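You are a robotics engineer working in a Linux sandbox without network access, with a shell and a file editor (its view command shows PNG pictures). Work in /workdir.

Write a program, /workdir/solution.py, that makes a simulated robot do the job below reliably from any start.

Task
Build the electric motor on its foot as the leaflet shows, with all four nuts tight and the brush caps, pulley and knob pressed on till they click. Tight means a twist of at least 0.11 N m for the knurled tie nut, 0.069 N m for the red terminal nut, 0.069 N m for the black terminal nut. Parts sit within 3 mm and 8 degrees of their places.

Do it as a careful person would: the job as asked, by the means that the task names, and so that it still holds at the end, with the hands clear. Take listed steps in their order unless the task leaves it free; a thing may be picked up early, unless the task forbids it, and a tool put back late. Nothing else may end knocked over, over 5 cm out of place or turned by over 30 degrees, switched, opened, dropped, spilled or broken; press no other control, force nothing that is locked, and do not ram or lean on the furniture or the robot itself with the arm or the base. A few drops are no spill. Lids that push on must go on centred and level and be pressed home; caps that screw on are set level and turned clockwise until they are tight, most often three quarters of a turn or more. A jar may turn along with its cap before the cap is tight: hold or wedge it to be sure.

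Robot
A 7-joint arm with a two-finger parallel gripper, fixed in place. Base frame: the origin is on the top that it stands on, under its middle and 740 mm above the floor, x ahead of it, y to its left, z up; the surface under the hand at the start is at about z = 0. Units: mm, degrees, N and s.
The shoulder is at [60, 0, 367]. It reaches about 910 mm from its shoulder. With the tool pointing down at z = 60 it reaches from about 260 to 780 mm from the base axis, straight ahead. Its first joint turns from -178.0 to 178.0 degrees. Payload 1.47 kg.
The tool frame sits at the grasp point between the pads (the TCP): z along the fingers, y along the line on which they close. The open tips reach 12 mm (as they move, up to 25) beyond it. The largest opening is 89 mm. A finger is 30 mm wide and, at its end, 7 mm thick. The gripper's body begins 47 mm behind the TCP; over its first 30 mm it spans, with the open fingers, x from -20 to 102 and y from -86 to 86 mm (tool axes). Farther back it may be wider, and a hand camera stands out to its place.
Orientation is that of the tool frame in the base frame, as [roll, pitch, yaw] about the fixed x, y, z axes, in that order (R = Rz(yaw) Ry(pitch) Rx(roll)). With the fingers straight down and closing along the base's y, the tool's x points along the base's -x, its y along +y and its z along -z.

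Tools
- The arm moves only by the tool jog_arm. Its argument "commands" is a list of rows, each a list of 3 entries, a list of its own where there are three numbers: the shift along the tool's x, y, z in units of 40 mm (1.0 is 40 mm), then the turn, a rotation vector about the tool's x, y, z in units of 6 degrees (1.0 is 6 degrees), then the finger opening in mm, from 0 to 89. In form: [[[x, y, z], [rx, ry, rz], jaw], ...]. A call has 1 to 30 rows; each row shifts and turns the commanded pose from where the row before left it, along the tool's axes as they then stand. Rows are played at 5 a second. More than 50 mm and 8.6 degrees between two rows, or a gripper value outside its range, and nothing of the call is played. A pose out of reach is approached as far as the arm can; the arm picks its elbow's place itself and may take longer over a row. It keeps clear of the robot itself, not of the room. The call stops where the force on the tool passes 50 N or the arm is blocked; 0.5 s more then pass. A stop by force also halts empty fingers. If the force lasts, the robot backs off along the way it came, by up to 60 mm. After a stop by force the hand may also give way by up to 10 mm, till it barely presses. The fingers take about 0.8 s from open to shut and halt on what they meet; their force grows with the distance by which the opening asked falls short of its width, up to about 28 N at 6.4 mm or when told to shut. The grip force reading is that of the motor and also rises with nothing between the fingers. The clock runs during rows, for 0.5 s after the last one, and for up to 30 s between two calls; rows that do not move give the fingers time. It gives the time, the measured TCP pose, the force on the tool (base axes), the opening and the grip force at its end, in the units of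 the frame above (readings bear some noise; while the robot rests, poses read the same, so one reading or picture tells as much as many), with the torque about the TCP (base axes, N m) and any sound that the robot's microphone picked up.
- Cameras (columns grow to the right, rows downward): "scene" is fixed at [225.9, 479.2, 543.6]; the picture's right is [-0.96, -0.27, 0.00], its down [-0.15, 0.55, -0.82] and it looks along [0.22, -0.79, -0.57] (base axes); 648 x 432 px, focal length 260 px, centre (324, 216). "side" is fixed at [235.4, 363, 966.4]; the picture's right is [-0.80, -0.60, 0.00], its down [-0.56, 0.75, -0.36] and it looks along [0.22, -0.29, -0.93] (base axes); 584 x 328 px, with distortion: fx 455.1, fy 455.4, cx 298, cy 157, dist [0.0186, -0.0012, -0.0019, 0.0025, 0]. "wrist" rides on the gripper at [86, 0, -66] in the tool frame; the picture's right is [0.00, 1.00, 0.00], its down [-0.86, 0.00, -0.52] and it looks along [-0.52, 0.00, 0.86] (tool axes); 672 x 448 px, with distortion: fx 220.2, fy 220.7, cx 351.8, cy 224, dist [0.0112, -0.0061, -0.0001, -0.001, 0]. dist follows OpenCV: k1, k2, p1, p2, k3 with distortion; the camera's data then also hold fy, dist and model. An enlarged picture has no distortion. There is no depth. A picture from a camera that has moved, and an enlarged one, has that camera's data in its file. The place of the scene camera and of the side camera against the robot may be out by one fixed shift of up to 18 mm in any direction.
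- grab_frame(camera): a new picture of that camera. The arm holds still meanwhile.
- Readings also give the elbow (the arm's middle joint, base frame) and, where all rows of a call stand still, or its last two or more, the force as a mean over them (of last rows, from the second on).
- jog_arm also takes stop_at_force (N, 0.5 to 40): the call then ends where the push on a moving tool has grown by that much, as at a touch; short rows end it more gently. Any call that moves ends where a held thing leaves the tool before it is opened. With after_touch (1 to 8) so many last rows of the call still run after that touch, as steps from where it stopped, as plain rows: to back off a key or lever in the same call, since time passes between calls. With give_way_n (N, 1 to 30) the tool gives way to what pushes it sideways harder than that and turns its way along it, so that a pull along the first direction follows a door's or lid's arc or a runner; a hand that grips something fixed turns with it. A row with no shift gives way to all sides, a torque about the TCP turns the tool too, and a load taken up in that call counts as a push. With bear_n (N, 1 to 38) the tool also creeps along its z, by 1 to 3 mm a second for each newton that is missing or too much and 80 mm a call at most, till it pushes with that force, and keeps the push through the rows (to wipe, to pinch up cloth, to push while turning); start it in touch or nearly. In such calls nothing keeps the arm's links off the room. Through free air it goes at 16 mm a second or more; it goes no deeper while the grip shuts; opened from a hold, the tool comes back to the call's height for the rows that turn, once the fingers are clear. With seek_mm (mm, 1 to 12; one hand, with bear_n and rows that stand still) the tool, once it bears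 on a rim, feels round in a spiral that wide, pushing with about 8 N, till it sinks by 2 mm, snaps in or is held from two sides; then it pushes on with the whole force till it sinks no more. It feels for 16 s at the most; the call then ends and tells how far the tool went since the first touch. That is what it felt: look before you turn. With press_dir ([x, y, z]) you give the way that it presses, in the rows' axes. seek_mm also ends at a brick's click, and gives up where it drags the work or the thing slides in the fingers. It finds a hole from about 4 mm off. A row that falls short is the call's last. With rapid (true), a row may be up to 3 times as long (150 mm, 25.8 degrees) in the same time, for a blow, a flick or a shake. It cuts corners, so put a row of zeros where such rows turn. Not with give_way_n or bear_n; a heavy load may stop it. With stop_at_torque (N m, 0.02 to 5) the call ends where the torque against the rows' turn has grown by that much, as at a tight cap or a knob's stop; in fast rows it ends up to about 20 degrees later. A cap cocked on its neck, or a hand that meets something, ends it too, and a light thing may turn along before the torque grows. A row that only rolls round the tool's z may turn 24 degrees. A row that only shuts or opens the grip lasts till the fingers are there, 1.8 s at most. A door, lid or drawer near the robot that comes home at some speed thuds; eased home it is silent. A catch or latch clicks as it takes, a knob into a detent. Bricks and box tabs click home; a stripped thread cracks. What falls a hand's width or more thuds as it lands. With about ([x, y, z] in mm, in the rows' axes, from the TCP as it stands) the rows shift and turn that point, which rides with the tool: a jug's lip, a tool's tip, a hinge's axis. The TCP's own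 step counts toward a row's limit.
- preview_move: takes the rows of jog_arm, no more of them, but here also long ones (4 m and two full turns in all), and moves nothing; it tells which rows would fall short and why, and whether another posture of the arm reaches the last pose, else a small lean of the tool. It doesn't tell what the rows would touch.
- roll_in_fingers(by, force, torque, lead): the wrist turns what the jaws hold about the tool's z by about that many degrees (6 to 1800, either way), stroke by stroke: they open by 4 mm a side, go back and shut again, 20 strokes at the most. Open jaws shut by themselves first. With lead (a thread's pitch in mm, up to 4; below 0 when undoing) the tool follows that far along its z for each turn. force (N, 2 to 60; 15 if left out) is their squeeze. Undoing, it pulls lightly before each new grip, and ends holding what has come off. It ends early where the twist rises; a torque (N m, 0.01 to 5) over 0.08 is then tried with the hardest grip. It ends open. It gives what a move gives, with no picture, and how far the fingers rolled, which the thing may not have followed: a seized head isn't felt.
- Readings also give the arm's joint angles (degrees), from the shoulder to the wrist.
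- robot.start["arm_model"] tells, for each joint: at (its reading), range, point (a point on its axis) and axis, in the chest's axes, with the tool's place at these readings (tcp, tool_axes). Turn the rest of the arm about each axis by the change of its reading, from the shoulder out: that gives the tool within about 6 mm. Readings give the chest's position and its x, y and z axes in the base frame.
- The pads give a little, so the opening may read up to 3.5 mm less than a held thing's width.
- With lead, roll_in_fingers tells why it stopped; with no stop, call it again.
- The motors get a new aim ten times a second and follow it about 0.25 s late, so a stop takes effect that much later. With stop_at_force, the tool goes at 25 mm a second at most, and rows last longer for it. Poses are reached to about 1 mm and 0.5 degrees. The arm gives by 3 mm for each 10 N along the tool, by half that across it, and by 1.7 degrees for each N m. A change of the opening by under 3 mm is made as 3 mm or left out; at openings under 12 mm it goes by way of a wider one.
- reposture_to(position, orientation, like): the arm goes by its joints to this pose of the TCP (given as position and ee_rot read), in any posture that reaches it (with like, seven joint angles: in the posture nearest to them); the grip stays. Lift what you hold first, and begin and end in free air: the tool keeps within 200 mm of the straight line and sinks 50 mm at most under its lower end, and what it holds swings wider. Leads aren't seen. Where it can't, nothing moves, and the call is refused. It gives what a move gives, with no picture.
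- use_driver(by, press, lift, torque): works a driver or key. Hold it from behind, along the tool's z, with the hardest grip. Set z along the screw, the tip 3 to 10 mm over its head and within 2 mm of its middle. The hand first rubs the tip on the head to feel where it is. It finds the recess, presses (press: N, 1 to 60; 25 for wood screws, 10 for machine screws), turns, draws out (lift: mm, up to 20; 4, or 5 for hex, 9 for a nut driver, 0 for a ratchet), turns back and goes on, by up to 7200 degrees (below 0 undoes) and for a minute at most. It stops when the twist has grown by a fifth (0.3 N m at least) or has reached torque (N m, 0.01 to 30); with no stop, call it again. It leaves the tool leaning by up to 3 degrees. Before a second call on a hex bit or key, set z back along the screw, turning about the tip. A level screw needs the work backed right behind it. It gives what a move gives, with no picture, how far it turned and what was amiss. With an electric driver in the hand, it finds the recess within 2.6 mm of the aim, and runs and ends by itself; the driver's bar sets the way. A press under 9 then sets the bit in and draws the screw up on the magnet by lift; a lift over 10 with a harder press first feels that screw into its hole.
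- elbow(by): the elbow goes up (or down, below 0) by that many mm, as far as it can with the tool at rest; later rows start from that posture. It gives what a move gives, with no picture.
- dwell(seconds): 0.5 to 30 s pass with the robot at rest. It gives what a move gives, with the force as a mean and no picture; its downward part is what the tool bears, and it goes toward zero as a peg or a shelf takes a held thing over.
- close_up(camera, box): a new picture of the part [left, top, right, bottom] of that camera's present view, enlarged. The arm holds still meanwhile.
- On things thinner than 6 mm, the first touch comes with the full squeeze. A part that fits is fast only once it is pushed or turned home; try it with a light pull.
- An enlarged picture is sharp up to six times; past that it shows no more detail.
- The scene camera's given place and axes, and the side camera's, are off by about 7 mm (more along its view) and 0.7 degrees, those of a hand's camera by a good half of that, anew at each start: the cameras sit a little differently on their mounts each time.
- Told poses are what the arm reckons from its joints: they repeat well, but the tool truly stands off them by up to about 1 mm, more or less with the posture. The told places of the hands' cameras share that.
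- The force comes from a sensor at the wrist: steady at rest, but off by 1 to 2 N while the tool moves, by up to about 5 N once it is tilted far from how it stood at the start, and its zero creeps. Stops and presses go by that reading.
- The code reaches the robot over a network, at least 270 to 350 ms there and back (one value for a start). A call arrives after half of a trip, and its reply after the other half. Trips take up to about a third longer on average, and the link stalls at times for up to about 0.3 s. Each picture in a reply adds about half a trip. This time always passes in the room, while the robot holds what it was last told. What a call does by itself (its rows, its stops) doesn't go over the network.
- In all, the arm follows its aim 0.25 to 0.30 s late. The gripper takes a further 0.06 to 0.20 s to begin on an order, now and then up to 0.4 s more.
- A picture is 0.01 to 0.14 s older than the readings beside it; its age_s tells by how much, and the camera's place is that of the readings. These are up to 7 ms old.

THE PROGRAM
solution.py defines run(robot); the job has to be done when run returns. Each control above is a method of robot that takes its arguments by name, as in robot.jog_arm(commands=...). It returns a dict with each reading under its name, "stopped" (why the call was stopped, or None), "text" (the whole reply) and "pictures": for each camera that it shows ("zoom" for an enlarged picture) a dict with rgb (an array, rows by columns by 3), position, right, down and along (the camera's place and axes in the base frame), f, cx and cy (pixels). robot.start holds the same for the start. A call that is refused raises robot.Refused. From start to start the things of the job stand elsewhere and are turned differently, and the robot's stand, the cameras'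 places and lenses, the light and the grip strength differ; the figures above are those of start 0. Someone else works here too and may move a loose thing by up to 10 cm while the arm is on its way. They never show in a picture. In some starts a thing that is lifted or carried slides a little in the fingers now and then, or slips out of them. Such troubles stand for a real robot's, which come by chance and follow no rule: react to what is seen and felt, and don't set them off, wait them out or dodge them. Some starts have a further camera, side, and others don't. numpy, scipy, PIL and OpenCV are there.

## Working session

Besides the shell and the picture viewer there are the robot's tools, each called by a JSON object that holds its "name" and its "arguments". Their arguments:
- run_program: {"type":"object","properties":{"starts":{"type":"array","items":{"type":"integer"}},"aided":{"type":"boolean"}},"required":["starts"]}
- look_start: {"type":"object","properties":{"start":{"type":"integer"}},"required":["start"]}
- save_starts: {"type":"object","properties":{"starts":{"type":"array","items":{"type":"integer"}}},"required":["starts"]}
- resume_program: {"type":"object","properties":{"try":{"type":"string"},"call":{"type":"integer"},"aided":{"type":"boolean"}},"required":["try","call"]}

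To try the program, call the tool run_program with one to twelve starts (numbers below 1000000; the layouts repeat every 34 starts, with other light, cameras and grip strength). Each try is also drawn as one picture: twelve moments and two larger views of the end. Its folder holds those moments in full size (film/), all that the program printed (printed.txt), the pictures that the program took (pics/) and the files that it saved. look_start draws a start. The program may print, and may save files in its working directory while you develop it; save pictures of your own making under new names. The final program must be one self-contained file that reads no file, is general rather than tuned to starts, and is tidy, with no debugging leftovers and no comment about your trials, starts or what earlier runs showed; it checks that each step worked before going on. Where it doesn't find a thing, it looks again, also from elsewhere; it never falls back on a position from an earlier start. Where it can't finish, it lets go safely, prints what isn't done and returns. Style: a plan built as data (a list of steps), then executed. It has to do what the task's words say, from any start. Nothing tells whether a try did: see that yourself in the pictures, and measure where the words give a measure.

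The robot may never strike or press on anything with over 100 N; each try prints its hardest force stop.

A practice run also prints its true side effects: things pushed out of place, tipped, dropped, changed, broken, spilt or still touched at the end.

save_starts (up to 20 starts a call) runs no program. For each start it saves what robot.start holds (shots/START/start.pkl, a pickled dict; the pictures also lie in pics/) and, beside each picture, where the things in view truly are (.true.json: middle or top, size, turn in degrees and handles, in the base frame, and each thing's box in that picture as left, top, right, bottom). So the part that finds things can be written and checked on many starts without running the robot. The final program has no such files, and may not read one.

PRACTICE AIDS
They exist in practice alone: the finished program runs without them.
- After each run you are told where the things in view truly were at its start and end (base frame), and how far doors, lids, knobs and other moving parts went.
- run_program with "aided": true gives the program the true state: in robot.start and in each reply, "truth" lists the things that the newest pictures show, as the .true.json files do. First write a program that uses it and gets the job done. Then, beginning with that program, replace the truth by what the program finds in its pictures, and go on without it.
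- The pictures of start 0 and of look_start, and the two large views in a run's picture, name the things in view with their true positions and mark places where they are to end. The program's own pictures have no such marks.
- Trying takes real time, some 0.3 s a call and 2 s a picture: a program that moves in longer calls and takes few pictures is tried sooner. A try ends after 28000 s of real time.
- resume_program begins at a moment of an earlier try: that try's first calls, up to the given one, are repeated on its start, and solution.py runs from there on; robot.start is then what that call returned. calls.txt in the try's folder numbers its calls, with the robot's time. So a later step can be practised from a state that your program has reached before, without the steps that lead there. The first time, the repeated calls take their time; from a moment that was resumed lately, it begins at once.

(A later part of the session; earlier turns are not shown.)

```bash
cd /workdir && grep -c "SAB drop" runs/061_*/trace.txt | tr '\n' ' '; echo; echo == 213; awk '/STEP 9 /,0' runs/061_start213/trace.txt | grep -v "stock missing" | cut -c1-190 | head -24; echo == 214; awk '/STEP 4 /,0' runs/061_start214/trace.txt | grep -v "stock missing \[\] low \[\]" | cut -c1-190 | head -26; echo == 209; awk '/STEP 12 /,0' runs/061_start209/trace.txt | cut -c1-190 | head -34
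```

```text
runs/061_start208/trace.txt:7 runs/061_start209/trace.txt:5 runs/061_start210/trace.txt:3 runs/061_start211/trace.txt:4 runs/061_start212/trace.txt:7 runs/061_start213/trace.txt:6 runs/061_start214/trace.txt:1 runs/061_start215/trace.txt:8 
== 213
#799 t1472 STEP 9 tie nut sounds 
#799 t1472   grip tie nut at [ -38. -137.    0.] tilt 0 lean 0 world 0 twist 5 margin 12 touch 8.0
#803 t1478   fit pick o094 sup 0.71 n 158 d [ 0.03 -1.06  0.  ] [0. 0. 0.]
#807 t1485   fit pick o095 sup 0.79 n 141 d [ 0.12 -0.34  0.  ] [0. 0. 0.]
#812 t1494 SAB drop tie nut [ 33. -22. 115.]
#812 t1494 TROUBLE the arm was held up on its way in _carry2 insert set_part [ 33. -22. 142.] 12.0 None
#842 t1555   EXAMINE tie nut True o098 views 3 clarity 0.45 at [86.48  7.   16.32] lean 61.49 was [78.59  1.13 14.52] 90.0 paint 0.09
#842 t1555   grip tie nut at [86.  7. 16.] tilt 61 lean 61 world 0 twist 151 margin 3 touch 9.25 PARK [  20. -160.    4.] tilt 0 fall 4.36
#846 t1580   fit pick o099 sup 0.1 n 73 d [-0.97  0.54  0.  ] [-0.   -0.   -0.02]
#846 t1580 TROUBLE it is not where it was in pick set_part carry_out [72.  8. 75.] 33.3 None
#876 t1639   EXAMINE tie nut True o102 views 3 clarity 0.62 at [ 134.95 -262.53    9.6 ] lean 90.0 was [ 130.17 -264.96    0.  ] 0.0 paint 0.35
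#876 t1639   grip tie nut at [ 135. -263.   10.] tilt 90 lean 62 world 28 twist -141 margin 12 touch 5.75 PARK [  40. -260.    8.] tilt 0 fall 8.0
#880 t1654   fit pick o103 sup 0.74 n 157 d [-0.5   0.52  0.  ] [0.   0.   1.81]
#882 t1659    play {'stop_at_force': 6} part [ 120.46 -273.36   37.4 ] F [0.4 1.1 2.7] gap 33.3 stopped in row 10: the force ['heard: thud']
#882 t1659 TROUBLE the fingers met something in close_on pick set_part [ 120. -273.   37.] 33.3 stopped in row 10: the force on the tool changed by as much as was asked; the commanded pose n
#912 t1709   EXAMINE tie nut True o106 views 3 clarity 0.64 at [ 133.5  -260.58    9.6 ] lean 90.0 was [ 134.45 -262.01    9.6 ] 90.0 paint 0.36
#912 t1709   grip tie nut at [ 134. -261.   10.] tilt 90 lean 62 world 28 twist -140 margin 12 touch 5.75 PARK [  40. -260.    8.] tilt 0 fall 8.0
#916 t1717   fit pick o107 sup 0.71 n 155 d [-0.29  0.37  0.  ] [-0.   -0.    2.49]
#918 t1722    play {'stop_at_force': 6} part [ 119.16 -272.46   37.2 ] F [0.2 1.1 2. ] gap 32.7 stopped in row 10: the force ['heard: thud']
#918 t1722 TROUBLE the fingers met something in close_on pick set_part [ 119. -272.   37.] 32.7 stopped in row 10: the force on the tool changed by as much as was asked; the commanded pose n
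#948 t1773   EXAMINE tie nut True o110 views 3 clarity 0.65 at [ 133.5  -260.55    9.6 ] lean 90.0 was [ 133.21 -260.21    9.6 ] 90.0 paint 0.36
#948 t1773   grip tie nut at [ 133. -261.   10.] tilt 90 lean 90 world 0 twist 39 margin 12 touch 9.25 PARK [  44. -260.   10.] tilt 90 fall 0.1
#952 t1783   fit pick o111 sup 0.86 n 229 d [-0.39 -0.35  0.  ] [-0.    0.    0.68]
#954 t1788    play {'stop_at_force': 6} part [ 129.45 -264.25   37.4 ] F [-0.1  0.3  2.5] gap 32.7 stopped in row 9: the force  ['heard: thud']
== 214
#183 t345 STEP 4 brass spacer sounds 
#183 t345   grip brass spacer at [-177. -104.    0.] tilt 0 lean 0 world 0 twist -4 margin 12 touch 13.0
#187 t352   fit pick o017 sup 0.73 n 138 d [-0.13  0.05  0.  ] [0. 0. 0.]
#193 t362   fit pick o018 sup 0.76 n 120 d [-0.34  0.29  0.  ] [0. 0. 0.]
#198 t372 SAB drop brass spacer [36. -1. 95.]
#198 t372 TROUBLE the arm was held up on its way in _carry2 insert set_part [ 36.  -0. 123.] 6.4 None
#216 t397 stock missing [] low [('brass spacer', [91.0, 1.0, 12.0], 90)]
#228 t426   EXAMINE brass spacer False o021 views 3 clarity 0.29 at [91.36  0.6  11.82] lean 90.0 was [91.36  0.6  11.82] 90.0 paint 0.5
#244 t457 stock missing [] low [('brass spacer', [-7.0, 85.0, 17.0], 90)]
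#256 t485   EXAMINE brass spacer False o024 views 3 clarity 0.2 at [-7.02 85.4  16.82] lean 90.0 was [-7.02 85.4  16.82] 90.0 paint 0.33
#336 t594 stock missing [] low [('brass spacer', [345.0, -75.0, 0.0], 0)]
#348 t620   EXAMINE brass spacer False o027 views 3 clarity 0.12 at [345.21 -75.28   0.  ] lean 0.0 was [345.21 -75.28   0.  ] 0.0 paint 0.54
#364 t650 stock missing [] low [('brass spacer', [394.0, -48.0, 0.0], 0)]
#376 t676   EXAMINE brass spacer False o030 views 3 clarity 0.18 at [394.17 -48.33   0.  ] lean 0.0 was [394.17 -48.33   0.  ] 0.0 paint 0.4
#392 t705 stock missing ['brass spacer'] low []
#468 t811 stock missing [] low [('brass spacer', [273.0, 109.0, 17.0], 90)]
#480 t844   EXAMINE brass spacer False o033 views 3 clarity 0.17 at [273.13 108.58  16.82] lean 90.0 was [273.13 108.58  16.82] 90.0 paint 0.39
#496 t873 stock missing [] low [('brass spacer', [278.0, 121.0, 26.0], 180)]
#508 t897   EXAMINE brass spacer False o036 views 3 clarity 0.12 at [278.48 121.01  25.9 ] lean 180.0 was [278.48 121.01  25.9 ] 180.0 paint 0.62
#524 t926 stock missing [] low [('brass spacer', [368.0, -47.0, 0.0], 0)]
#536 t952   EXAMINE brass spacer False o039 views 3 clarity 0.18 at [368.24 -47.06   0.  ] lean 0.0 was [368.24 -47.06   0.  ] 0.0 paint 0.36
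#552 t980 stock missing [] low [('brass spacer', [409.0, -68.0, 0.0], 0)]
#564 t1006   EXAMINE brass spacer False o042 views 3 clarity 0.17 at [409.04 -67.66   0.  ] lean 0.0 was [409.04 -67.66   0.  ] 0.0 paint 0.35
#580 t1035 stock missing [] low [('brass spacer', [365.0, -48.0, 16.0], 180)]
#592 t1061   EXAMINE brass spacer False o045 views 3 clarity 0.22 at [365.1  -48.32  15.9 ] lean 180.0 was [365.1  -48.32  15.9 ] 180.0 paint 0.43
#592 t1061 TROUBLE it is not to be seen in locate set_part carry_out [368.  17. 156.] 40.3 None
== 209
#519 t941 STEP 12 brush cap sounds 
#519 t941   grip brush cap at [ 93. -72.   0.] tilt 0 lean 0 world 0 twist -6 margin 6 touch 12.0
#523 t949   fit pick o070 sup 0.83 n 99 d [0.8  0.07 0.  ] [0. 0. 0.]
#527 t956   fit pick o071 sup 0.89 n 84 d [-0.52  0.21  0.  ] [0. 0. 0.]
#532 t965 SAB drop brush cap [ -0.  13. 118.]
#532 t965 TROUBLE the arm was held up on its way in _carry2 insert set_part [  0.   6. 146.] 7.2 None
#546 t989   EXAMINE brush cap True o074 views 3 clarity 0.67 at [ 5.22  7.8  70.26] lean 90.0 was [-0.34 13.24 67.2 ] 0.1 paint 0.04
#546 t989   grip none brush cap [ 5.  8. 70.]
#546 t989   grip brush cap at [ 21. -29.  70.] tilt 90 lean 45 world 45 twist -9 margin 0 touch 8.5 PARK [-100. -140.    3.] tilt 0 fall 3.43
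#551 t1011    play {'stop_at_force': 4} part [ 21.97 -13.23 101.5 ] F [-0.3  0.3  1.3] gap 0.0 stopped in row 8: the force  
#552 t1017    play {'bear_n': 4} part [ 37.48 -52.04  77.8 ] F [-0.2  0.3  0.3] gap 0.0 None 
#569 t1039 stock missing [] low [('brush cap', [-26.0, -26.0, 51.0], 90)]
#581 t1069   EXAMINE brush cap False o077 views 3 clarity 0.27 at [-26.5  -25.65  50.91] lean 90.0 was [-26.5  -25.65  50.91] 90.0 paint 0.61
#597 t1100 stock missing [] low [('brush cap', [-86.0, 12.0, 7.0], 90)]
#609 t1131   EXAMINE brush cap True o080 views 3 clarity 0.42 at [-83.06   0.46  10.74] lean 57.28 was [-86.34  12.09   6.91] 90.0 paint 0.56
#609 t1131   grip brush cap at [-83.   0.  11.] tilt 57 lean 57 world 0 twist -151 margin 6 touch 8.75 PARK [-100. -140.    6.] tilt 0 fall 6.47
#613 t1149   fit pick o081 sup 0.0 n 0 d [0. 0. 0.] [0. 0. 0.]
#613 t1149 TROUBLE it is not where it was in pick set_part carry_out [-77.   1.  75.] 28.0 None
#631 t1177 stock missing [] low [('brush cap', [-83.0, 0.0, 11.0], 57)]
#643 t1201   EXAMINE brush cap False o084 views 3 clarity 0.2 at [-83.06   0.46  10.74] lean 57.28 was [-83.06   0.46  10.74] 57.28 paint 0.57
#659 t1236 stock missing [] low [('brush cap', [-23.0, -26.0, 51.0], 90)]
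#671 t1264   EXAMINE brush cap False o087 views 3 clarity 0.28 at [-22.96 -26.28  50.91] lean 90.0 was [-22.96 -26.28  50.91] 90.0 paint 0.59
#751 t1373 stock missing [] low [('brush cap', [86.0, 11.0, 7.0], 90)]
#763 t1410   EXAMINE brush cap False o090 views 3 clarity 0.31 at [86.41 11.18  6.91] lean 90.0 was [86.41 11.18  6.91] 90.0 paint 0.64
#779 t1446 stock missing [] low [('brush cap', [94.0, 4.0, 12.0], 90)]
#791 t1476   EXAMINE brush cap True o093 views 3 clarity 0.46 at [78.61  0.32 11.67] lean 90.0 was [93.61  4.16 11.91] 90.0 paint 0.36
#791 t1476   grip brush cap at [79.  0. 12.] tilt 90 lean 62 world 28 twist -135 margin 3 touch 8.0 PARK [ 80. 120.   0.] tilt 0 fall 0.21
#795 t1496   fit pick o094 sup 0.39 n 87 d [ 0.45 -0.75  0.  ] [ 0.   -0.    0.08]
#798 t1503    play {'stop_at_force': 3} part [104.97   1.55  29.4 ] F [0.3 1.1 1.1] gap 27.6 stopped in row 8: the force  
#800 t1506 TROUBLE the fingers did not close on it in close_on pick set_part [105.   1.  30.] 5.6 None
#818 t1534 stock missing [] low [('brush cap', [-78.0, 17.0, 7.0], 90)]
#830 t1564   EXAMINE brush cap True o097 views 3 clarity 0.47 at [-79.91  11.95  22.8 ] lean 125.24 was [-78.24  17.23   6.91] 90.0 paint 0.36
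#830 t1564   grip brush cap at [-80.  12.  23.] tilt 125 lean 90 world 35 twist 30 margin 6 touch 16.25 PARK [ -94. -141.    7.] tilt 90 fall 0.0
#834 t1585   fit pick o098 sup 0.48 n 112 d [-0.52 -1.56  0.  ] [-0.    0.   -0.14]
```

```bash
cd /workdir && cat src/65_find.py; cat dev/lib.py
```

```text
# ---------------------------------------------------------------- finding things in pictures

class Thing:
    """A part of the kit and where it is. An unsure one wants a closer look; shunned are the holds that failed on it."""

    def __init__(self, kind, pose, unsure=False):
        self.kind, self.pose, self.solids, self.unsure = kind, pose, SHAPES[kind], unsure
        self.grip, self.shunned = GRIPS.get(kind), []

    @property
    def body(self):
        return self.pose, self.solids

    @property
    def middle(self):
        return self.pose(skin_of(self.kind).mean(0))

    @property
    def round(self):
        """Whether it looks the same however it is turned on the bench."""
        return abs(self.pose.R[2, 2]) > 0.99 and all(solid.round for solid in self.solids)

    @property
    def upright(self):
        return self.pose.lean < 1

    def shadow(self):
        """Its outline on the bench."""
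        return Solid(cv2.convexHull(np.float32(self.pose(skin_of(self.kind))[:, :2]))[:, 0], 0, 0)

    def repeats(self, other):
        return (self.kind == other.kind and np.linalg.norm(self.middle - other.middle) < 3
                and abs(self.pose.R[:, 2] @ other.pose.R[:, 2]) > 0.95)

    def clashes(self, bodies, slack=2.2):
        """Whether it would reach deeper than slack into the bench or into one of these (pose, solids) pairs."""
        skin = self.pose(skin_of(self.kind))
        depths = [solid.depth(pose.inside(skin)) for pose, solids in bodies for solid in solids]
        return skin[:, 2].min() < -slack or np.mean(np.max(depths, 0, initial=0) > slack) > 0.03

    def overlaps(self, other):
        """Whether the two would take up the same room."""
        for one, two in ((self, other), (other, self)):
            points = two.pose.inside(0.75 * one.pose(skin_of(one.kind)) + 0.25 * one.middle)
            if np.mean(np.min([solid.distance(points) for solid in two.solids], 0) < 0.4) > 0.3:
                return True
        return False


@lru_cache(maxsize=None)
def skin_of(kind):
    step = max(solid.radius for solid in SHAPES[kind]) ** 0.5 * 0.8
    return np.vstack([solid.skin(step) for solid in SHAPES[kind]])


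def resting(kind, tilt=(0, 0), level=0.0):
    """The pose of a thing tilted by this rotation vector with its lowest point on the level."""
    axes = turn(vec(tilt[:2], 0))
    return Pose((level - (skin_of(kind) @ axes[2]).min()) * UP, axes)


def end_for_end(kind, pose, shift=0):
    """The pose in which a part takes up the same room with its ends changed over."""
    return pose * Pose((skin_of(kind)[:, 2].max() + shift) * UP, turn([0, 180, 0]))


class Mosaic:
    """A stretch of the bench from above, a cell to the millimetre, put together from several close-ups."""

    def __init__(self, foot, views, bench):
        self.foot, self.views, self.bench = foot, views, bench
        spans = np.vstack([self.footprint(view, 0) for view in views])
        self.corner = np.maximum(spans.min(0), Room.CORNER).astype(int)
        self.size = np.minimum(spans.max(0), Room.CORNER + Room.SIZE).astype(int) - self.corner
        self.sights = [self.sight(view) for view in views]

    @staticmethod
    def frame(view):
        return np.float32([[0, 0], [1, 0], [1, 1], [0, 1]] * (view.size - 1))

    def footprint(self, view, z):
        return self.foot.inside(view.on_level(self.frame(view), z))[:, :2]

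    def laid_flat(self, view, image, z):
        """The cells that a picture covers at this height, and the image in them."""
        outline = self.footprint(view, z) - self.corner
        low = np.clip(outline.min(0), 0, self.size - 8).astype(int)
        high = np.clip(outline.max(0), low + 8, self.size).astype(int)
        mapping = cv2.getPerspectiveTransform(self.frame(view), np.float32(outline - low)[:, ::-1].copy())
        return tuple(map(slice, low, high)), cv2.warpPerspective(image, mapping, (high - low)[::-1].tolist())

    @staticmethod
    def sight(view):
        """Which pixels look past the hand and the robot's stand."""
        pixels = lattice(*[spread(0, side - 1, 8) for side in view.size[::-1]])[..., ::-1]
        blocked = hidden(view.on_level(pixels.reshape(-1, 2), 1), view.eye, view.screens + [(Pose(), ROBOT)], 1.0)
        sight = cv2.resize(np.float32(~blocked.reshape(pixels.shape[:2])), view.size.tolist())
        return cv2.erode(sight, disc(5), borderValue=0)

    @lru_cache(maxsize=8)
    def field(self, z):
        """The field of the edges that lie at this height."""
        total, count = np.zeros(self.size, np.complex64), np.zeros(self.size, np.float32)
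        for view, sight in zip(self.views, self.sights):
            cells, tone = self.laid_flat(view, view.tone(0.8), z)
            seen = self.laid_flat(view, sight, z)[1]
            total[cells] += seen * edge_field(tone)
            count[cells] += seen
        return smoothed(total / np.maximum(count, 1), 0.9)

    def seeds(self, kind, rest, where, count):
        """The poses of a thing, resting so and within the mask where, whose outline from above is seen best."""
        solids, eye = SHAPES[kind], rest.inside(5000 * UP)
        reach = np.linalg.norm(rest(skin_of(kind))[:, :2], axis=1).max()
        edges = [edge for solid in solids for edge in solid.edges(eye, max(2, reach / 9))]
        points, ways = np.vstack([edge[0] for edge in edges]), np.vstack([edge[1] for edge in edges]) @ rest.R.T
        keep = ~hidden(points, eye, [(Pose(), solids)]) & (np.abs(ways[:, 2]) < 0.8)
        points, ways = rest(points[keep]), ways[keep]
        turning = not Thing(kind, rest).round
        stride = 2 if turning else 1
        cells = np.argwhere(where[::stride, ::stride]) * stride
        levels = 4 * np.round(points[:, 2] / 4 - 0.01)
        fields, row = {z: self.field(z) for z in set(levels)}, [self.size[1], 1]
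        spots, best, best_yaw = cells @ row, -1.0, 0.0
        for yaw in np.arange(0, 360, min(180 / reach, 12) if turning else 360):
            score = 0
            for z, point, way in zip(levels, points @ spin(yaw).T, unit(ways[:, :2]) @ spin(yaw)[:2, :2].T):
                edge = fields[z].take(spots + int(np.round(point[:2]) @ row), mode='clip')
                score = score + (edge * np.complex64(complex(way[1], way[0]) ** 2)).real
            best_yaw, best = np.where(score > best, yaw, best_yaw), np.maximum(best, score)
        found = []
        while len(found) < count and np.max(best, initial=0) > 0.04 * len(points):
            top = best.argmax()
            found.append((best[top], Thing(kind, self.foot * flat(*cells[top] + self.corner, 0, best_yaw[top]) * rest)))
            best = np.where(np.linalg.norm(cells - cells[top], axis=1) < 9, 0, best)
        return found

    def candidates(self, kind, rest, where):
        """Likely things of a kind that rest in this way, each with its likeness from 0 to 1."""
        seeds = self.seeds(kind, rest, where, 30)
        if kind == 'carbon brush':
            seeds += [(score, Thing(kind, end_for_end(kind, thing.pose))) for score, thing in seeds]
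        seeds = [(thing, score, best_views(self.views, thing.middle)) for score, thing in seeds]
        seeds = [(score * looks(thing, views, self.bench), thing, views) for thing, score, views in seeds if views]
        return [(self.rate(thing, views), thing) for _, thing, views in sorted(seeds, key=lambda seed: -seed[0])[:5]]

    def rate(self, thing, views):
        """Sets the thing where the pictures have it, and tells its likeness."""
        freedom = [2, 2, 0, 0, 0, 0 if thing.round else 4]
        fits = [fit_edges([view], thing.solids, thing.pose, freedom, (2.5, 1.5, 0.8)) for view in views]
        thing.pose = max(fits, key=lambda fit: fit.support).pose
        return np.mean([fit.support for fit in fits]) * looks(thing, views, self.bench)

    def bears_out(self, thing):
        """Whether the thing is still there, as far as these pictures can tell."""
        views = best_views(self.views, thing.middle)
        return not views or self.rate(Thing(thing.kind, thing.pose), views) > 0.2

    def sightings(self, kinds, rests, where, level=0):
        """The candidates for things of these kinds that rest on this level in a slice of their ways."""
        return [entry for kind in sorted(set(kinds)) for tilt, rise in RESTS[kind][rests]
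                for entry in self.candidates(kind, resting(kind, tilt, level + rise), where)]

    def find(self, wanted, known, doubted, within):
        """Things of the wanted kinds (a list, with repeats) within a mask, apart from known and doubted ones.

        Clear sightings on the bench come first, then faint ones of standing things, then any, also on top of others.
        """
        def accept(pool, least, bodies=()):
            for likeness, thing in sorted(pool, key=lambda entry: -entry[0]):
                if (likeness > least and thing.kind in wanted and not any(map(thing.overlaps, known + found))
                        and not any(map(thing.repeats, doubted)) and not (bodies and thing.clashes(bodies, 5))):
                    thing.unsure = least < clear or not thing.upright
                    wanted.remove(thing.kind)
                    found.append(thing)

        wanted, found, clear = list(wanted), [], 0.45
        window = tuple(map(slice, self.corner - Room.CORNER, self.corner - Room.CORNER + self.size))
        marked = within[window] & (cv2.dilate(np.uint8(np.abs(self.field(12)) > 0.15), disc(20)) > 0)
        on_bench = marked & ~(Room.cover(FOOT[0].corners) | Room.cover(FOOT[2].corners))[window]
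        standing = self.sightings(wanted, slice(1), on_bench)
        accept(standing, clear)
        fallen = self.sightings(wanted, slice(1, None), on_bench)
        accept(fallen, clear)
        accept(standing, 0.25)
        bodies = [(self.foot, FOOT)] + [thing.body for thing in known + found]
        tops = np.round(Room(self.foot, 0, bodies).levels[3][window])
        on_top = [entry for level in np.unique(tops) if 0 < level < 70 and (tops == level).sum() > 250
                  for entry in self.sightings(wanted, slice(None), marked & (tops == level), level)]
        accept(standing + fallen + on_top, 0.2, bodies)
        return found

    def bare(self):
        """The cells of the room's map in which some picture shows plain bench."""
        bare = np.zeros(self.size, bool)
        for view, sight in zip(self.views, self.sights):
            tone = view.tone(1.5)
            steep = np.linalg.norm(np.dstack([cv2.Sobel(tone, -1, 1, 0), cv2.Sobel(tone, -1, 0, 1)]), axis=-1) / 8
            tint = opponent(np.exp(tone) - 24) - self.bench
            patches, _ = ndimage.label((steep < 0.03) & (np.abs(tint) < [0.8, 0.05, 0.05]).all(-1) & (sight > 0.5))
            large = np.bincount(patches.ravel()) > 0.03 * patches.size
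            cells, plain = self.laid_flat(view, np.float32(large[patches] & (patches > 0)), 0)
            bare[cells] |= plain > 0.5
        before = self.corner - Room.CORNER
        return np.pad(bare, np.transpose([before, Room.SIZE - before - self.size]))

    def ground(self, things):
        """Safe heights for all that is neither bench nor one of the things: the leaflets and other kits."""
        known = surroundings(self.foot, [(self.foot, FOOT)] + [thing.body for thing in things])
        by_stand = cv2.dilate(np.uint8(Room.cover(self.foot.inside(with_z(STAND[0].corners, 0)))), disc(70)) > 0
        clutter = np.uint8(~self.bare() & ~known & ~by_stand)
        clutter = cv2.morphologyEx(clutter, cv2.MORPH_OPEN, disc(5))
        depth = cv2.distanceTransform(clutter, cv2.DIST_L2, 5)
        far = clutter * (np.arange(Room.SIZE[1]) + Room.CORNER[1] > 130)
        far = cv2.morphologyEx(far, cv2.MORPH_OPEN, np.ones((50, 40), np.uint8))
        run = np.maximum.accumulate(cv2.dilate(far, np.ones((11, 5), np.uint8)), axis=1).cumsum(1)
        leaflets, others = np.minimum(1.8 * run, LEAFLET_TOP), clutter * np.minimum(20 + 2 * depth, 160)
        return np.float32(np.where(run > 0, leaflets, others))


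def colours_at(view, points, screens=(), paint=None):
    """The opponent colours of those of the points that are in plain sight.

    Given the paint that is due there, a channel that glare has clipped counts as high as it would be on that paint.
    """
    pixels = view.project(points)
    pixels = pixels[view.holds(pixels) & ~hidden(points, view.eye, view.screens + list(screens))]
    rgb = view.sample(pixels) if len(pixels) else np.zeros((0, 3))
    colours = opponent(rgb)
    if paint is not None:
        tone, due = np.log(rgb + 24.0), vec(paint[1] + paint[2], paint[2], 0)
        tone = np.where(rgb >= 240, (tone - due).max(1, keepdims=True) + due, tone)
        colours[:, 1:] = tone[:, :2] - tone[:, 1:]
    return colours


def bench_colour(foot, views):
    spots = lattice(spread(-300, 300, 15), spread(-200, 150, 15)).reshape(-1, 2)
    spots = foot(with_z(spots[FOOT[0].beyond(spots) > 15], 0))
    return np.median(np.vstack([colours_at(view, spots) for view in views]), 0)


def paint_match(thing, views, bench):
    """From 0 to 1, how well the colour seen suits the thing's kind; one poor picture does little harm."""
    due = np.array(PAINTS[thing.kind])
    points = thing.pose(thing.solids[-1].skin(1.2) if thing.kind == 'carbon brush' else skin_of(thing.kind))
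    play = np.array([0.45, 0.06, 0.06]) + [0, 0.3, 0.3] * np.abs(due)
    samples = [colours_at(view, points, [thing.body], bench + due) for view in views]
    matches = [np.exp(-0.5 * np.sum(((np.median(colours, 0) - bench - due) / play) ** 2))
               for colours in samples if len(colours) > 5]
    return (np.max(matches) + np.mean(matches)) / 2 * ends_match(thing, views) if matches else 0.0


def ends_match(thing, views, screens=()):
    """From 0 to 1, how clearly a brush's copper end stands out from its carbon; 1 for the other kinds."""
    if thing.kind != 'carbon brush':
        return 1.0
    ends = [thing.pose(solid.skin(1.2)) for solid in thing.solids]
    carbon, copper = [np.vstack([colours_at(view, end, [thing.body, *screens]) for view in views]) for end in ends]
    if min(len(carbon), len(copper)) < 6:
        return 0.0
    lighter, redder, _ = np.median(copper, 0) - np.median(carbon, 0)
    return float(np.clip(min(lighter / 0.2, redder / 0.06), 0, 1))


def looks(thing, views, bench):
    """From 0 to 1, how much the pictures show a thing of this colour with plain bench around it."""
    around, way = thing.shadow().rim(3)
    around = with_z(around + 5 * way[:, ::-1] * [1, -1], 0)
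    if thing.pose(skin_of(thing.kind))[:, 2].min() > 10:
        return 0.7 * paint_match(thing, views, bench)
    colours = np.vstack([colours_at(view, around, [thing.body]) for view in views])
    plain = (np.abs(colours - bench)[:, 1:] < 0.06).all(1).sum() / max(len(colours), 1)
    return paint_match(thing, views, bench) * min(0.3 + plain, 1)


def best_views(views, point, count=3):
    """The pictures that show a point nearest to their middle."""
    pixels = [view.project(point) for view in views]
    shown = [(np.abs(pixel / view.size - 0.5).max(), i) for i, (view, pixel) in enumerate(zip(views, pixels))
             if view.holds(pixel, 12) and not hidden(point[None], view.eye, view.screens + [(Pose(), ROBOT)])[0]]
    return [views[i] for _, i in sorted(shown)[:count]]
import glob, pickle, sys, os
sys.path.insert(0,'/workdir')
for _f in sorted(glob.glob('/workdir/src/[0-8]*.py')): exec(compile(open(_f).read(),_f,'exec'))
from mont import mont
def overlay(view, items, up=1, color=(0,255,0), crop=None):
    im=cv2.resize(view.rgb,None,fx=up,fy=up,interpolation=cv2.INTER_CUBIC)[:,:,::-1].copy()
    for it in items:
        pose,solids=it[:2]
        pts,n=view.edges(solids,pose,1.0 if up*view.scale(pose.p)>4 else 2.0)
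        for u in (view.project(pose(pts))+.5)*up-.5: cv2.circle(im,tuple(np.round(u*8).astype(int)),5,it[2] if len(it)>2 else color,-1,cv2.LINE_AA,3)
    if crop is not None:
        u=((view.project(crop[0])+.5)*up).astype(int); h=crop[1]; im=cv2.copyMakeBorder(im,h,h,h,h,0)[max(0,u[1]):max(0,u[1])+2*h,max(0,u[0]):max(0,u[0])+2*h]
    return im
def ortho(view,pose,half,res,step=5):
    gx=np.arange(-half[0],half[0]+1e-6,res); gy=np.arange(half[1],-half[1]-1e-6,-res); X,Y=np.meshgrid(gx,gy)
    im=view.sample(view.project(pose(np.stack([X,Y,0*X],-1))))[:,:,::-1].copy()
    if step:
      for x in np.arange(-(half[0]//step)*step,half[0],step):
        u=int(round((x+half[0])/res)); im[::4,u]=(0,255,255) if x else (0,0,255); cv2.putText(im,'%d'%x,(u+1,10),0,.35,(255,255,0),1)
      for y in np.arange(-(half[1]//step)*step,half[1],step):
        v=min(int(round((half[1]-y)/res)),im.shape[0]-1); im[v,::4]=(0,255,255) if y else (0,0,255); cv2.putText(im,'%d'%y,(1,v-1),0,.35,(255,255,0),1)
    return im
def shape_fit(views, make, x0, reaches=(1.5,1,.6,.4,.3), sig=None, step=.6):
    """make(x)->(pose,solids). numeric fit of any parameters by distance to re-sampled edges"""
    x=np.array(x0,float); x0=x.copy()
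    for reach in reaches:
        pose,solids=make(x); obs=[]
        for v in views:
            pts,n=v.edges(solids,pose,step)
            if not len(pts): continue
            px=v.project(pose(pts)); sc=v.scale(pose.p); off,st=v.find_edges(px,n,max(1.5,reach*sc)); 
            J=[]
            for i in range(len(x)):
                y=x.copy(); y[i]+=.002; p2,s2=make(y); eye=p2.inside(v.eye)
                q=np.vstack([e[0] for s in s2 for e in s.edges(eye,step)])
                from scipy.spatial import cKDTree
                d,k=cKDTree(q).query(pts); j=((v.project(p2(q[k]))-px)*n).sum(1)/.002; j[d>.02]=0; J.append(j)
            obs.append((np.stack(J,1)/sc,off/sc,st))
        J=np.vstack([o[0] for o in obs]); r=np.hstack([o[1] for o in obs]); st=np.hstack([o[2] for o in obs]); m=np.zeros(len(x)); t=np.clip(st/.1,0,1)**2
        for _ in range(10):
            w=t/(1+((r-J@m)/(reach/3))**2)**1.5; m=np.linalg.solve(J.T@(J*w[:,None])+.05*np.eye(len(x)),J.T@(w*r))
        x+=m
    return x, np.median(np.abs(r-J@m))
np.set_printoptions(precision=2,suppress=True,linewidth=160)
import json
def load_pic(path):
    d=json.load(open(path[:-4]+'.json')); d=d.get('camera',d) if isinstance(d.get('camera'),dict) else d
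    d['rgb']=cv2.imread(path)[:,:,::-1].copy(); return d
def load_run(run):
    L=pickle.load(open(f'/workdir/runs/{run}/log.pkl','rb')); files=sorted(glob.glob(f'/workdir/runs/{run}/pics/*.png')); pics=[load_pic(f) for f in files]
    mount=Pose(*L['mount']); foot=Pose(*L['foot'])
    for e in L['log']:
        k=[i for i,p in enumerate(pics) if np.allclose(p['position'],e['pos'],atol=.2) and np.allclose([p['cx']-.5,p['cy']-.5],e['c'],atol=.3)]
        e['file']=files[k[0]]; e['tool']=Pose(*e['tool']); e['view']=View(pics[k[0]],mount,[(e['tool'],hand_solids(e['gap']))])
    return L['log'],foot,mount
def truth_of(n):
    th={}
    for f in glob.glob(f'/workdir/shots/{n%34}/pics/*.true.json'):
        for t in json.load(open(f))['things']: th[(t['name'],tuple(t['centre']))]=t
    return list(th.values())
class FakeRobot:
    def __init__(s,n): s.start=pickle.load(open(f'/workdir/shots/{n}/start.pkl','rb'))
def load_state(path):
    class U(pickle.Unpickler):
        def persistent_load(s,p): return None if p=='robot' else globals()[p[4:]]
        def find_class(s,m,n):
            return globals()[n] if n in ('Fit','Step','Grip') else super().find_class(m,n)
    return U(open(path,'rb')).load()
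Thing.grip=None
def wrist_view(f,path,gap):
    v=View(load_pic(path),f.bench.eye.mount); tool=v.told*f.bench.eye.seat.inverse(); v.screens=[(tool,hand_solids(gap))]; return v,tool
def stock_views(run,n):
    d=load_state(f'/workdir/runs/{run}/stock_{n}.pkl'); P=[]
    for f in sorted(glob.glob(f'/workdir/runs/{run}/pics/*zoom.png'),key=lambda f:int(f.split('/')[-1].split('_')[0])):
        j=json.load(open(f[:-4]+'.json')); P.append((f,j.get('camera',j) if isinstance(j.get('camera'),dict) else j))
    V=[]
    for p,c,s in d['views']:
        f=min(P,key=lambda e:np.abs(np.subtract(e[1]['position'],p)).sum()+np.abs(np.subtract([e[1]['cx']-.5,e[1]['cy']-.5],c)).sum())[0]
        V.append(View(load_pic(f),d['mount'],s)); V[-1].file=f
    return d,V
```

```bash
cd /workdir && cat src/60_room.py; cat src/30_view.py
```

```text
# ---------------------------------------------------------------- room for the hand

SKY, LEAFLET_TOP, WALL = 330.0, 275.0, 400
STAND = [Solid(slab(284, 354), 73, 102, (0, 45)), Solid(112, 0, 75),
         Solid(55, 100, 120, (-113, 172)), Solid(38, 100, 900, (-113, 172))]
ROBOT = STAND + [Solid(65, 100, 120, (60, 0)), Solid(55, 100, 300, (60, 0)), Solid(88, 290, 450, (60, 0))]


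def disc(radius):
    span = np.arange(-np.floor(radius), radius + 0.01)
    return (np.linalg.norm(lattice(span, span), axis=-1) <= radius + 0.3).astype(np.uint8)


class Room:
    """How high things stand around the foot, millimetre by millimetre, and where the robot's stand is."""

    CORNER, SIZE, MARGINS = np.array([-640, -520]), (1280, 1040), (12, 6, 3, 1.5, 0)

    def __init__(self, foot, ground=LEAFLET_TOP, bodies=()):
        """ground holds the heights of what has no model, bodies are (pose, solids) pairs."""
        self.foot = foot
        heights = np.zeros(self.SIZE, np.float32) + ground
        heights[:, WALL - self.CORNER[1]:] = 2000
        for pose, solids in bodies:
            place = foot.inverse() * pose
            for solid in solids:
                if place.lean < 5:
                    cover = self.cover(place(with_z(solid.corners, solid.high)))
                    np.maximum(heights, place.p[2] + solid.high, out=heights, where=cover)
                else:
                    points = place(solid.skin(0.7))
                    np.maximum.at(heights, self.cells(points), points[:, 2])
        self.levels = [cv2.dilate(heights, disc(margin)) for margin in self.MARGINS]

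    @classmethod
    def cells(cls, points):
        return tuple(np.clip(np.round(points[:, :2] - cls.CORNER).astype(int), 0, np.array(cls.SIZE) - 1).T)

    @classmethod
    def cover(cls, outline):
        corners = ((outline[:, 1::-1] - cls.CORNER[::-1]) * 8).astype(np.int32)
        return cv2.fillPoly(np.zeros(cls.SIZE, np.uint8), [corners], 1, shift=3) > 0

    def around(self, points, headroom=0.4, fixed=ROBOT):
        """The widest margin that is free around these points; below 0, how deep they reach into something."""
        near = points[(np.abs(points[:, :2] - [0, 45]) < [185, 205]).all(1)]
        to_stand = min(solid.distance(near).min() for solid in fixed) if len(near) else np.inf
        points = self.foot.inside(points)
        cells, lowest = self.cells(points), points[:, 2] - headroom
        for margin, level in zip(self.MARGINS, self.levels):
            depth = max((level[cells] - lowest).max(), margin - to_stand)
            if depth <= 0:
                return margin
        return -depth

    def free_spots(self, reach):
        """Points of the bare bench, each with the distance to the nearest thing, where that is over reach."""
        clear = cv2.distanceTransform(np.uint8(self.levels[-1] == 0), cv2.DIST_L2, 5)
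        spots = with_z(lattice(spread(-400, 300, 20), spread(-260, 200, 20)).reshape(-1, 2), 0)
        spots, clear = self.foot(spots), clear[self.cells(spots)]
        clear = np.minimum(clear, STAND[0].beyond(spots[:, :2]) - 60)
        return spots[clear > reach], clear[clear > reach]

    def along(self, poses, body, headroom=0.4):
        return min([self.around(pose(body), headroom) for pose in poses], default=self.MARGINS[0])


def surroundings(foot, bodies):
    """The cells of the room's map at and close around these (pose, solids) pairs."""
    heights = Room(foot, 0, bodies).levels[0]
    return (heights > 0) & (heights < SKY)


def way_up(linkage, room, pose, height, body):
    """Poses from this one up to the height: straight up where there is room, else drawing back along the fingers."""
    back, ways = pose.R[:2, 2] / min(pose.R[2, 2], -0.5), []
    rises = spread(0, max(height - pose.p[2], 0), 12)[1:]
    wanted = min(room.around(pose(body)), 3)
    for slant in (0, 1, 2):
        shifts = with_z(slant * back * np.clip(rises - 6, 0, 130)[:, None], rises)
        way = [linkage.within_reach(pose.shifted(shift)) for shift in shifts]
        ways.append((room.along(way, body), -slant, way))
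        if ways[-1][0] >= wanted or np.linalg.norm(back) < 0.1:
            break
    return max(ways)[2]


def approachable(linkage, room, tool, body):
    """Whether the arm can come down to this pose."""
    low = linkage.posture(tool)
    if low is None or room.around(linkage.forearm(low), 0, STAND) < -4:
        return False
    way = way_up(linkage, room, tool, tool.p[2] + 120, body)
    above = linkage.posture(way[-1])
    return room.along(way, body) >= 0 and above is not None and room.around(linkage.forearm(above), 16, STAND) > -4


def plan_route(arm, room, goal, body):
    """Poses up from the hand and down to the goal, no higher than it takes to swing the body's points across."""
    linkage, start, routes = arm.linkage, arm.aim, []
    lowest = max(start.p[2], goal.p[2])
    for height in spread(lowest, max(lowest, SKY + 40), 20):
        up = [start] + way_up(linkage, room, start, height, body)
        down = way_up(linkage, room, goal, height, body)[::-1] + [goal]
        first, last = linkage.posture(up[-1], arm.joints), linkage.posture(down[0])
        if first is None or last is None:
            continue
        postures = postures_between(first, last)
        margin = min(room.along([linkage.place(joints)[0] for joints in postures], body, 16),
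                     *[room.around(linkage.forearm(joints), 16, STAND) for joints in postures])
        routes.append((margin, -height, up, down))
        if margin >= room.MARGINS[0]:
            break
    if not routes or max(routes)[0] < -8:
        raise Trouble('the way is blocked')
    return max(routes)[2:]


def travel(arm, room, goal, opening=None, load=None):
    """Brings the hand up, across and down to the goal: empty with this opening, or holding the load's points."""
    widths = np.round([arm.gap, arm.gap if opening is None else opening])
    body = hand_points(widths.max() + 1, widths.min())
    up, down = plan_route(arm, room, goal, body if load is None else np.vstack([body, load]))
    arm.go(*up[2::2], up[-1], *([] if opening is None else [opening]))
    arm.swing(down[0])
    arm.go(*down[2::2], goal, None)
# ---------------------------------------------------------------- pictures

class View:
    """A picture with its camera. The mount corrects the camera's told place."""

    def __init__(self, picture, mount=None, screens=()):
        self.rgb = np.ascontiguousarray(picture['rgb'])
        u, _, vt = np.linalg.svd(np.stack([picture['right'], picture['down'], picture['along']], 1))
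        self.told = Pose(picture['position'], u @ vt)
        self.camera = self.told * (mount or Pose())
        self.focal = np.array([picture['f'], picture.get('fy', picture['f'])], float)
        self.centre = np.array([picture['cx'], picture['cy']], float) - 0.5
        self.dist = picture.get('dist')
        self.size = np.array(self.rgb.shape[1::-1])
        self.screens = list(screens)

    @property
    def eye(self):
        return self.camera.p

    def project(self, points, camera=None):
        local = (camera or self.camera).inside(points)
        xy = local[..., :2] / np.maximum(local[..., 2:], 1e-3)
        if self.dist is not None:
            k1, k2, p1, p2, k3 = self.dist
            x, y = xy[..., 0], xy[..., 1]
            r = np.minimum(x * x + y * y, 4.0)
            xy = xy * (1 + r * (k1 + r * (k2 + r * k3)))[..., None] + (r < 4.0)[..., None] * np.stack(
                [2 * p1 * x * y + p2 * (r + 2 * x * x), p1 * (r + 2 * y * y) + 2 * p2 * x * y], -1)
        return np.clip(xy * self.focal + self.centre, -1e4, 1e4)

    def on_level(self, pixels, z):
        """Where the rays of these pixels meet the level z."""
        xy = (np.asarray(pixels, float) - self.centre) / self.focal
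        ray = with_z(xy, 1) @ self.camera.R.T
        return self.eye + ray * ((z - self.eye[2]) / ray[..., 2])[..., None]

    def holds(self, pixels, margin=2):
        return ((pixels >= margin) & (pixels <= self.size - 1 - margin)).all(-1)

    def scale(self, point):
        """Pixels to the millimetre at this point."""
        return self.focal[0] / max(self.camera.inside(point)[2], 1.0)

    @lru_cache(maxsize=8)
    def tone(self, blur):
        """The picture, smoothed, on a scale on which light and shade keep a contrast's size."""
        return np.log(cv2.GaussianBlur(self.rgb.astype(np.float32), (0, 0), blur) + 24)

    def sample(self, pixels, image=None):
        image = self.rgb if image is None else image
        grid = pixels.reshape(-1, pixels.shape[-2], 2).astype(np.float32)
        rows = [cv2.remap(image, grid[i:i + 30000], None, cv2.INTER_LINEAR, borderMode=cv2.BORDER_REPLICATE)
                for i in range(0, len(grid), 30000)]
        return np.concatenate(rows).reshape(pixels.shape[:-1] + image.shape[2:])

    def edges(self, solids, pose, step, screens=()):
        """Points (in the thing's frame) on its edges in plain sight, and the edges' normals in the picture."""
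        eye = pose.inside(self.eye)
        found = [edge for solid in solids for edge in solid.edges(eye, step)]
        points, ways = np.vstack([edge[0] for edge in found]), np.vstack([edge[1] for edge in found])
        pixels = self.project(pose(points))
        keep = self.holds(pixels, 4) & ~hidden(points, eye, [(Pose(), solids)])
        keep &= ~hidden(pose(points), self.eye, self.screens + list(screens), 0.4)
        along = unit(self.project(pose(points + 0.1 * ways)) - pixels)
        return points[keep], along[keep, ::-1] * [-1, 1]

    def contrast(self, pixels, normals, offsets, blur):
        """The colour step across each edge at these offsets along its normal, smoothed along the edge."""
        along = normals[:, ::-1] * [1, -1]
        line = pixels[:, None] + normals[:, None] * offsets[None, :, None]
        image, step = self.tone(blur), 0
        for slide in (-1.2 * blur, 1.2 * blur):
            centre = line + slide * along[:, None]
            step = step + (self.sample(centre + blur * normals[:, None], image)
                           - self.sample(centre - blur * normals[:, None], image))
        return np.linalg.norm(step, axis=-1) / 2

    def find_edges(self, pixels, normals, reach):
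        """For each expected edge, the offset in pixels of the likeliest true one, and its contrast."""
        blur = 1.0 if reach < 9 else 2.0
        offsets = np.arange(-np.ceil(reach) - 1, np.ceil(reach) + 1.1, 0.5 * blur)
        step = self.contrast(pixels, normals, offsets, blur)
        before, here, after = step[:, :-2], step[:, 1:-1], step[:, 2:]
        merit = ((here >= before) & (here > after)) * np.sqrt(here) * np.exp(-0.7 * (offsets[1:-1] / reach) ** 2)
        rows, best = np.arange(len(pixels)), merit.argmax(1)
        before, here, after = before[rows, best], here[rows, best], after[rows, best]
        between = 0.5 * (before - after) / np.minimum(before + after - 2 * here, -1e-6)
        return offsets[best + 1] + np.clip(between, -1, 1) * 0.5 * blur, here * (merit.max(1) > 0)


Fit = namedtuple('Fit', 'pose support seen')
FAINT = 0.035


def sharpness(view, solids, pose, screens=()):
    """For points on a thing's edges, how sharply they are seen (0 to 1) and how much they tell of its height."""
    points, normals = view.edges(solids, pose, sum(2 * solid.radius for solid in solids) / 130, screens)
    if not len(points):
        return np.zeros((2, 0))
    pixels = view.project(pose(points))
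    steps = view.contrast(pixels, normals, np.array([-1, -0.25, 0, 0.25, 1]) * view.scale(pose.p), 1.0)
    ridge = np.maximum(steps[:, 1:4].max(1) - steps[:, [0, 4]].mean(1), 0)
    upward = unit(view.project(pose(points) + UP) - pixels)
    return np.stack([ridge / (ridge + 2 * FAINT), (upward * normals).sum(1) ** 2])


def edge_field(tone):
    """An image's sharp edges as complex numbers: their strength and twice their normal's direction."""
    edge = ((cv2.Sobel(tone, -1, 0, 1) + 1j * cv2.Sobel(tone, -1, 1, 0)) ** 2).sum(-1) / 64 + 1e-9
    steep = np.sqrt(np.abs(edge))
    ridge = np.maximum(steep - 0.8 * cv2.GaussianBlur(steep, (0, 0), 2.5) - 0.004, 0)
    return np.complex64(edge / np.abs(edge) * ridge / (ridge + FAINT))


def smoothed(field, blur):
    return cv2.GaussianBlur(field[..., None].view(np.float32), (0, 0), blur).view(np.complex64)[..., 0]


def nudged(pose, change):
    return Pose(pose.p + change[:3], turn(change[3:]) @ pose.R)


def steps_from(reach):
    """Ever smaller distances within which to look for an edge."""
    return [size for size in (4, 2.5, 1.5, 1, 0.6, 0.4) if size <= reach]


def fit_edges(views, solids, pose, freedom, reaches, screens=()):
    """Moves a thing till its edges lie on the pictures' edges.

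    freedom gives, for shifts along and turns about the base's axes, how far each may plausibly go (0: fixed).
    The support is the share of its edges that the pictures bear out.
    """
    freedom = np.array(freedom, float)
    free = np.flatnonzero(freedom)
    change, support, seen = np.zeros(6), 0.0, 0
    step = max(0.8, sum(np.ptp(solid.corners, axis=0).max() for solid in solids) / 110)
    for reach in reaches:
        now, rows, gaps, strengths = nudged(pose, change), [], [], []
        for view in views:
            points, normals = view.edges(solids, now, step, screens)
            if len(points):
                pixels, scale = view.project(now(points)), view.scale(now.p)
                offsets, strength = view.find_edges(pixels, normals, max(reach * scale, 1.5))
                slopes = [((view.project(nudged(pose, change + 0.01 * np.eye(6)[i])(points)) - pixels)
                           * normals).sum(1) / 0.01 for i in free]
                width = max(reach * scale / 3, 0.6)
                rows.append(np.stack(slopes, 1) / width)
                gaps.append(offsets / width)
                strengths.append(strength)
        seen = sum(map(len, gaps))
        if seen < 12:
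            return Fit(now, 0.0, seen)
        rows, gaps, strength = np.vstack(rows), np.hstack(gaps), np.hstack(strengths)
        trust, move = np.clip(strength / (3 * FAINT), 0, 1) ** 2, np.zeros(len(free))
        for _ in range(8):
            weight = 0.25 * trust / (1 + (gaps - rows @ move) ** 2) ** 1.5
            move = np.linalg.solve(rows.T @ (rows * weight[:, None]) + np.diag(freedom[free] ** -2.0),
                                   rows.T @ (weight * gaps) - change[free] / freedom[free] ** 2)
        change[free] += move
        support = float(np.mean((np.abs(gaps - rows @ move) < 1.6) * np.clip(strength / FAINT - 0.7, 0, 1)))
    return Fit(nudged(pose, change), support, seen)
```

```bash
cd /workdir && cat dev/common.py | head -40; cat src/45_eye.py; ls runs/061_start213/o | sed -n '103,106p' ; ls runs/061_start209/o | sed -n '72,76p'; grep -n "STEP 7" -A14 runs/061_start210/trace.txt | cut -c1-170;  grep -n "STEP 4" -A80 runs/061_start214/trace.txt | grep -E "EXAMINE brass spacer True|grip" | cut -c1-170 | head -6; cat mont.py
```

```text
import pickle, os, time, json, glob
np.set_printoptions(precision=2,suppress=True,linewidth=200)
class Spy:
    """logs calls; counts them"""
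    Refused=None
    def __init__(s,robot,n=0): s.r=robot; s.start=robot.start; s.Refused=robot.Refused; s.n=n; s.t=0; s.log=open('calls_full.txt','w')
    def __getattr__(s,name):
        f=getattr(s.r,name)
        def g(**k):
            r=f(**k); s.n+=1; s.t=r.get('time',s.t)
            s.log.write('#%d %s %s\n'%(s.n,name,{a:(b if a!='commands' else len(b)) for a,b in k.items()}))
            if 'position' in r: s.log.write('   '+' | '.join(l for l in r['text'].split('\n') if not l.startswith('chest') and not l.startswith('truth'))[:900]+'\n')
            s.log.flush(); return r
        return g
def save_state(name,spy,**objs):
    class P(pickle.Pickler):
        def persistent_id(s,o):
            if o is spy: return 'robot'
            if isinstance(o,type) and o.__module__==Pose.__module__: return 'cls:'+o.__name__
    with open(f'state_{name}.pkl','wb') as f: P(f).dump(dict(objs,n=spy.n))
    print('STATE',name,'call',spy.n)
def load_state(path,spy):
    class U(pickle.Unpickler):
        def persistent_load(s,p): return spy if p=='robot' else globals()[p[4:]]
    d=U(open(path,'rb')).load(); spy.n=d['n']; return d
def note(tag,view,items=()):
    im=view.rgb[:,:,::-1].copy()
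    for it in items:
        pts,n=view.edges(it[1],it[0],1.0)
        for u in view.project(it[0](pts)): cv2.circle(im,tuple(np.round(u*8).astype(int)),7,it[2] if len(it)>2 else (0,255,0),-1,cv2.LINE_AA,3)
    note.n=getattr(note,'n',0)+1; os.makedirs('o',exist_ok=True); cv2.imwrite('o/%03d_%s.jpg'%(note.n,tag.replace(' ','_')),im)
# ---------------------------------------------------------------- the cameras

class Eye:
    """Takes pictures and knows how the hand's camera sits."""

    def __init__(self, robot, arm):
        self.robot, self.arm, self.mount = robot, arm, Pose()
        self.wide = {name: View(picture) for name, picture in robot.start['pictures'].items()}
        self.seat = arm.tool.inverse() * self.wide['wrist'].told

    def camera_at(self, tool):
        return tool * self.seat * self.mount

    def view_of(self, picture, camera):
        if camera != 'wrist':
            return View(picture)
        return View(picture, self.mount, [(self.arm.tool, hand_solids(self.arm.gap))])

    def frame(self, camera='wrist'):
        return self.view_of(self.robot.grab_frame(camera=camera)['pictures'][camera], camera)

    def enlarged(self, middle, zoom, camera='wrist'):
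        size = self.wide[camera].size
        half = size / zoom / 2
        middle = np.clip(middle, half, size - half)
        reply = self.robot.close_up(camera=camera, box=vec(middle - half, middle + half).round(2).tolist())
        return self.view_of(reply['pictures']['zoom'], camera)

    def look_at(self, point, span, camera='wrist'):
        """A close-up that shows at least this many millimetres around the point, top to bottom."""
        wide = self.wide[camera]
        pose = self.camera_at(self.arm.tool) if camera == 'wrist' else wide.camera
        zoom = np.clip(wide.size[1] * pose.inside(point)[2] / (wide.focal[0] * span), 1.05, 6)
        return self.enlarged(wide.project(point, pose) + 0.5, zoom, camera)

    def stance(self, point, height, heading, lean=0.0, back=40.0):
        """A pose for looking at a point: the camera's side at this heading, the TCP that far back from the point."""
        axes = pointing_down(heading) @ turn([0, lean, 0])
        return self.arm.linkage.within_reach(Pose(point - axes @ [back, 0, height], axes))
103_tie_nut_pick.jpg
104_tie_nut_examine.jpg
105_tie_nut_examine.jpg
106_tie_nut_examine.jpg
072_brush_cap_examine.jpg
073_brush_cap_examine.jpg
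074_brush_cap_examine.jpg
075_brush_cap_examine.jpg
076_brush_cap_examine.jpg
115:#746 t1398 STEP 7 brush plate sounds 
116-#746 t1398   grip brush plate at [161.  79.   9.] tilt 0 lean 10 world 10 twist -25 margin 12 touch 3.25
117-#750 t1406   fit pick o084 sup 0.89 n 412 d [-0.53  0.12  0.  ] [0.   0.   0.22]
118-#755 t1414   fit pick o085 sup 0.81 n 354 d [-0.2   0.03  0.  ] [ 0.   0.  -0.1]
119-#760 t1424 SAB drop brush plate [  0.   0. 122.]
120-#760 t1424 TROUBLE the arm was held up on its way in _carry2 insert set_part [ -3.   1. 142.] 39.2 None
121-#774 t1447   EXAMINE brush plate False o088 views 3 clarity 0.21 at [ 0.48  0.47 60.  ] lean 0.14 was [ 0.48  0.47 60.  ] 0.14 paint 0.38
122-#790 t1487 stock missing ['brush plate'] low [('switch knob', [-156.0, 56.0, 0.0], 0)]
123-#870 t1606 stock missing ['brush plate'] low [('switch knob', [-156.0, 56.0, 0.0], 0)]
124-#950 t1733 stock missing ['brush plate'] low [('switch knob', [-156.0, 56.0, 0.0], 0)]
125-#950 t1733 TROUBLE it is not to be seen in locate set_part carry_out [160.  20. 329.] 88.5 None
126-#1032 t1862 stock missing ['brush plate'] low [('switch knob', [-156.0, 56.0, 0.0], 0)]
127-#1112 t1989 stock missing ['brush plate'] low [('switch knob', [-156.0, 56.0, 0.0], 0)]
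128-#1112 t1989 TROUBLE it is not to be seen in locate set_part carry_out [160.  20. 330.] 88.5 None
129-#1194 t2113 stock missing ['brush plate'] low [('switch knob', [-156.0, 56.0, 0.0], 0)]
31-#183 t345   grip brass spacer at [-177. -104.    0.] tilt 0 lean 0 world 0 twist -4 margin 12 touch 13.0
61-#742 t1323   EXAMINE brass spacer True o054 views 3 clarity 0.43 at [78.33 -0.69 11.3 ] lean 90.0 was [80.53  2.76 20.9 ] 180.0 paint 0.31
62-#742 t1323   grip brass spacer at [78. -1. 11.] tilt 90 lean 90 world 0 twist 44 margin 6 touch 9.25 PARK [ 95. 126.   7.] tilt 90 fall 0.0
75-#958 t1728   EXAMINE brass spacer True o070 views 3 clarity 0.5 at [ -6.15 -19.1   58.53] lean 118.57 was [-6.13 -8.89 50.82] 90.0 paint 0.27
76-#958 t1728   grip brass spacer at [ -6. -19.  59.] tilt 119 lean 99 world 20 twist -57 margin 3 touch 15.25 PARK [107. 115.   7.] tilt 90 fall 0.0
89-#1175 t2133   EXAMINE brass spacer True o086 views 3 clarity 0.44 at [-13.25  10.44  52.24] lean 111.06 was [-10.4    8.31  44.  ] 0.0 paint 0.34
import sys, cv2, numpy as np
def mont(files, cols, out, scale=1.0, label=True):
    ims=[]
    for f in files:
        im=cv2.imread(f) if isinstance(f,str) else f
        if scale!=1: im=cv2.resize(im,None,fx=scale,fy=scale,interpolation=cv2.INTER_AREA if scale<1 else cv2.INTER_CUBIC)
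        if label and isinstance(f,str): cv2.putText(im,'/'.join(f.split('/')[-3:]),(4,14),0,0.45,(0,255,255),1)
        ims.append(im)
    h=max(i.shape[0] for i in ims); w=max(i.shape[1] for i in ims)
    rows=(len(ims)+cols-1)//cols
    M=np.zeros((rows*h,cols*w,3),np.uint8)
    for k,i in enumerate(ims):
        M[k//cols*h:k//cols*h+i.shape[0],k%cols*w:k%cols*w+i.shape[1]]=i
    cv2.imwrite(out,M)
if __name__=='__main__':
    mont(sys.argv[4:],int(sys.argv[2]),sys.argv[1],float(sys.argv[3]))
```

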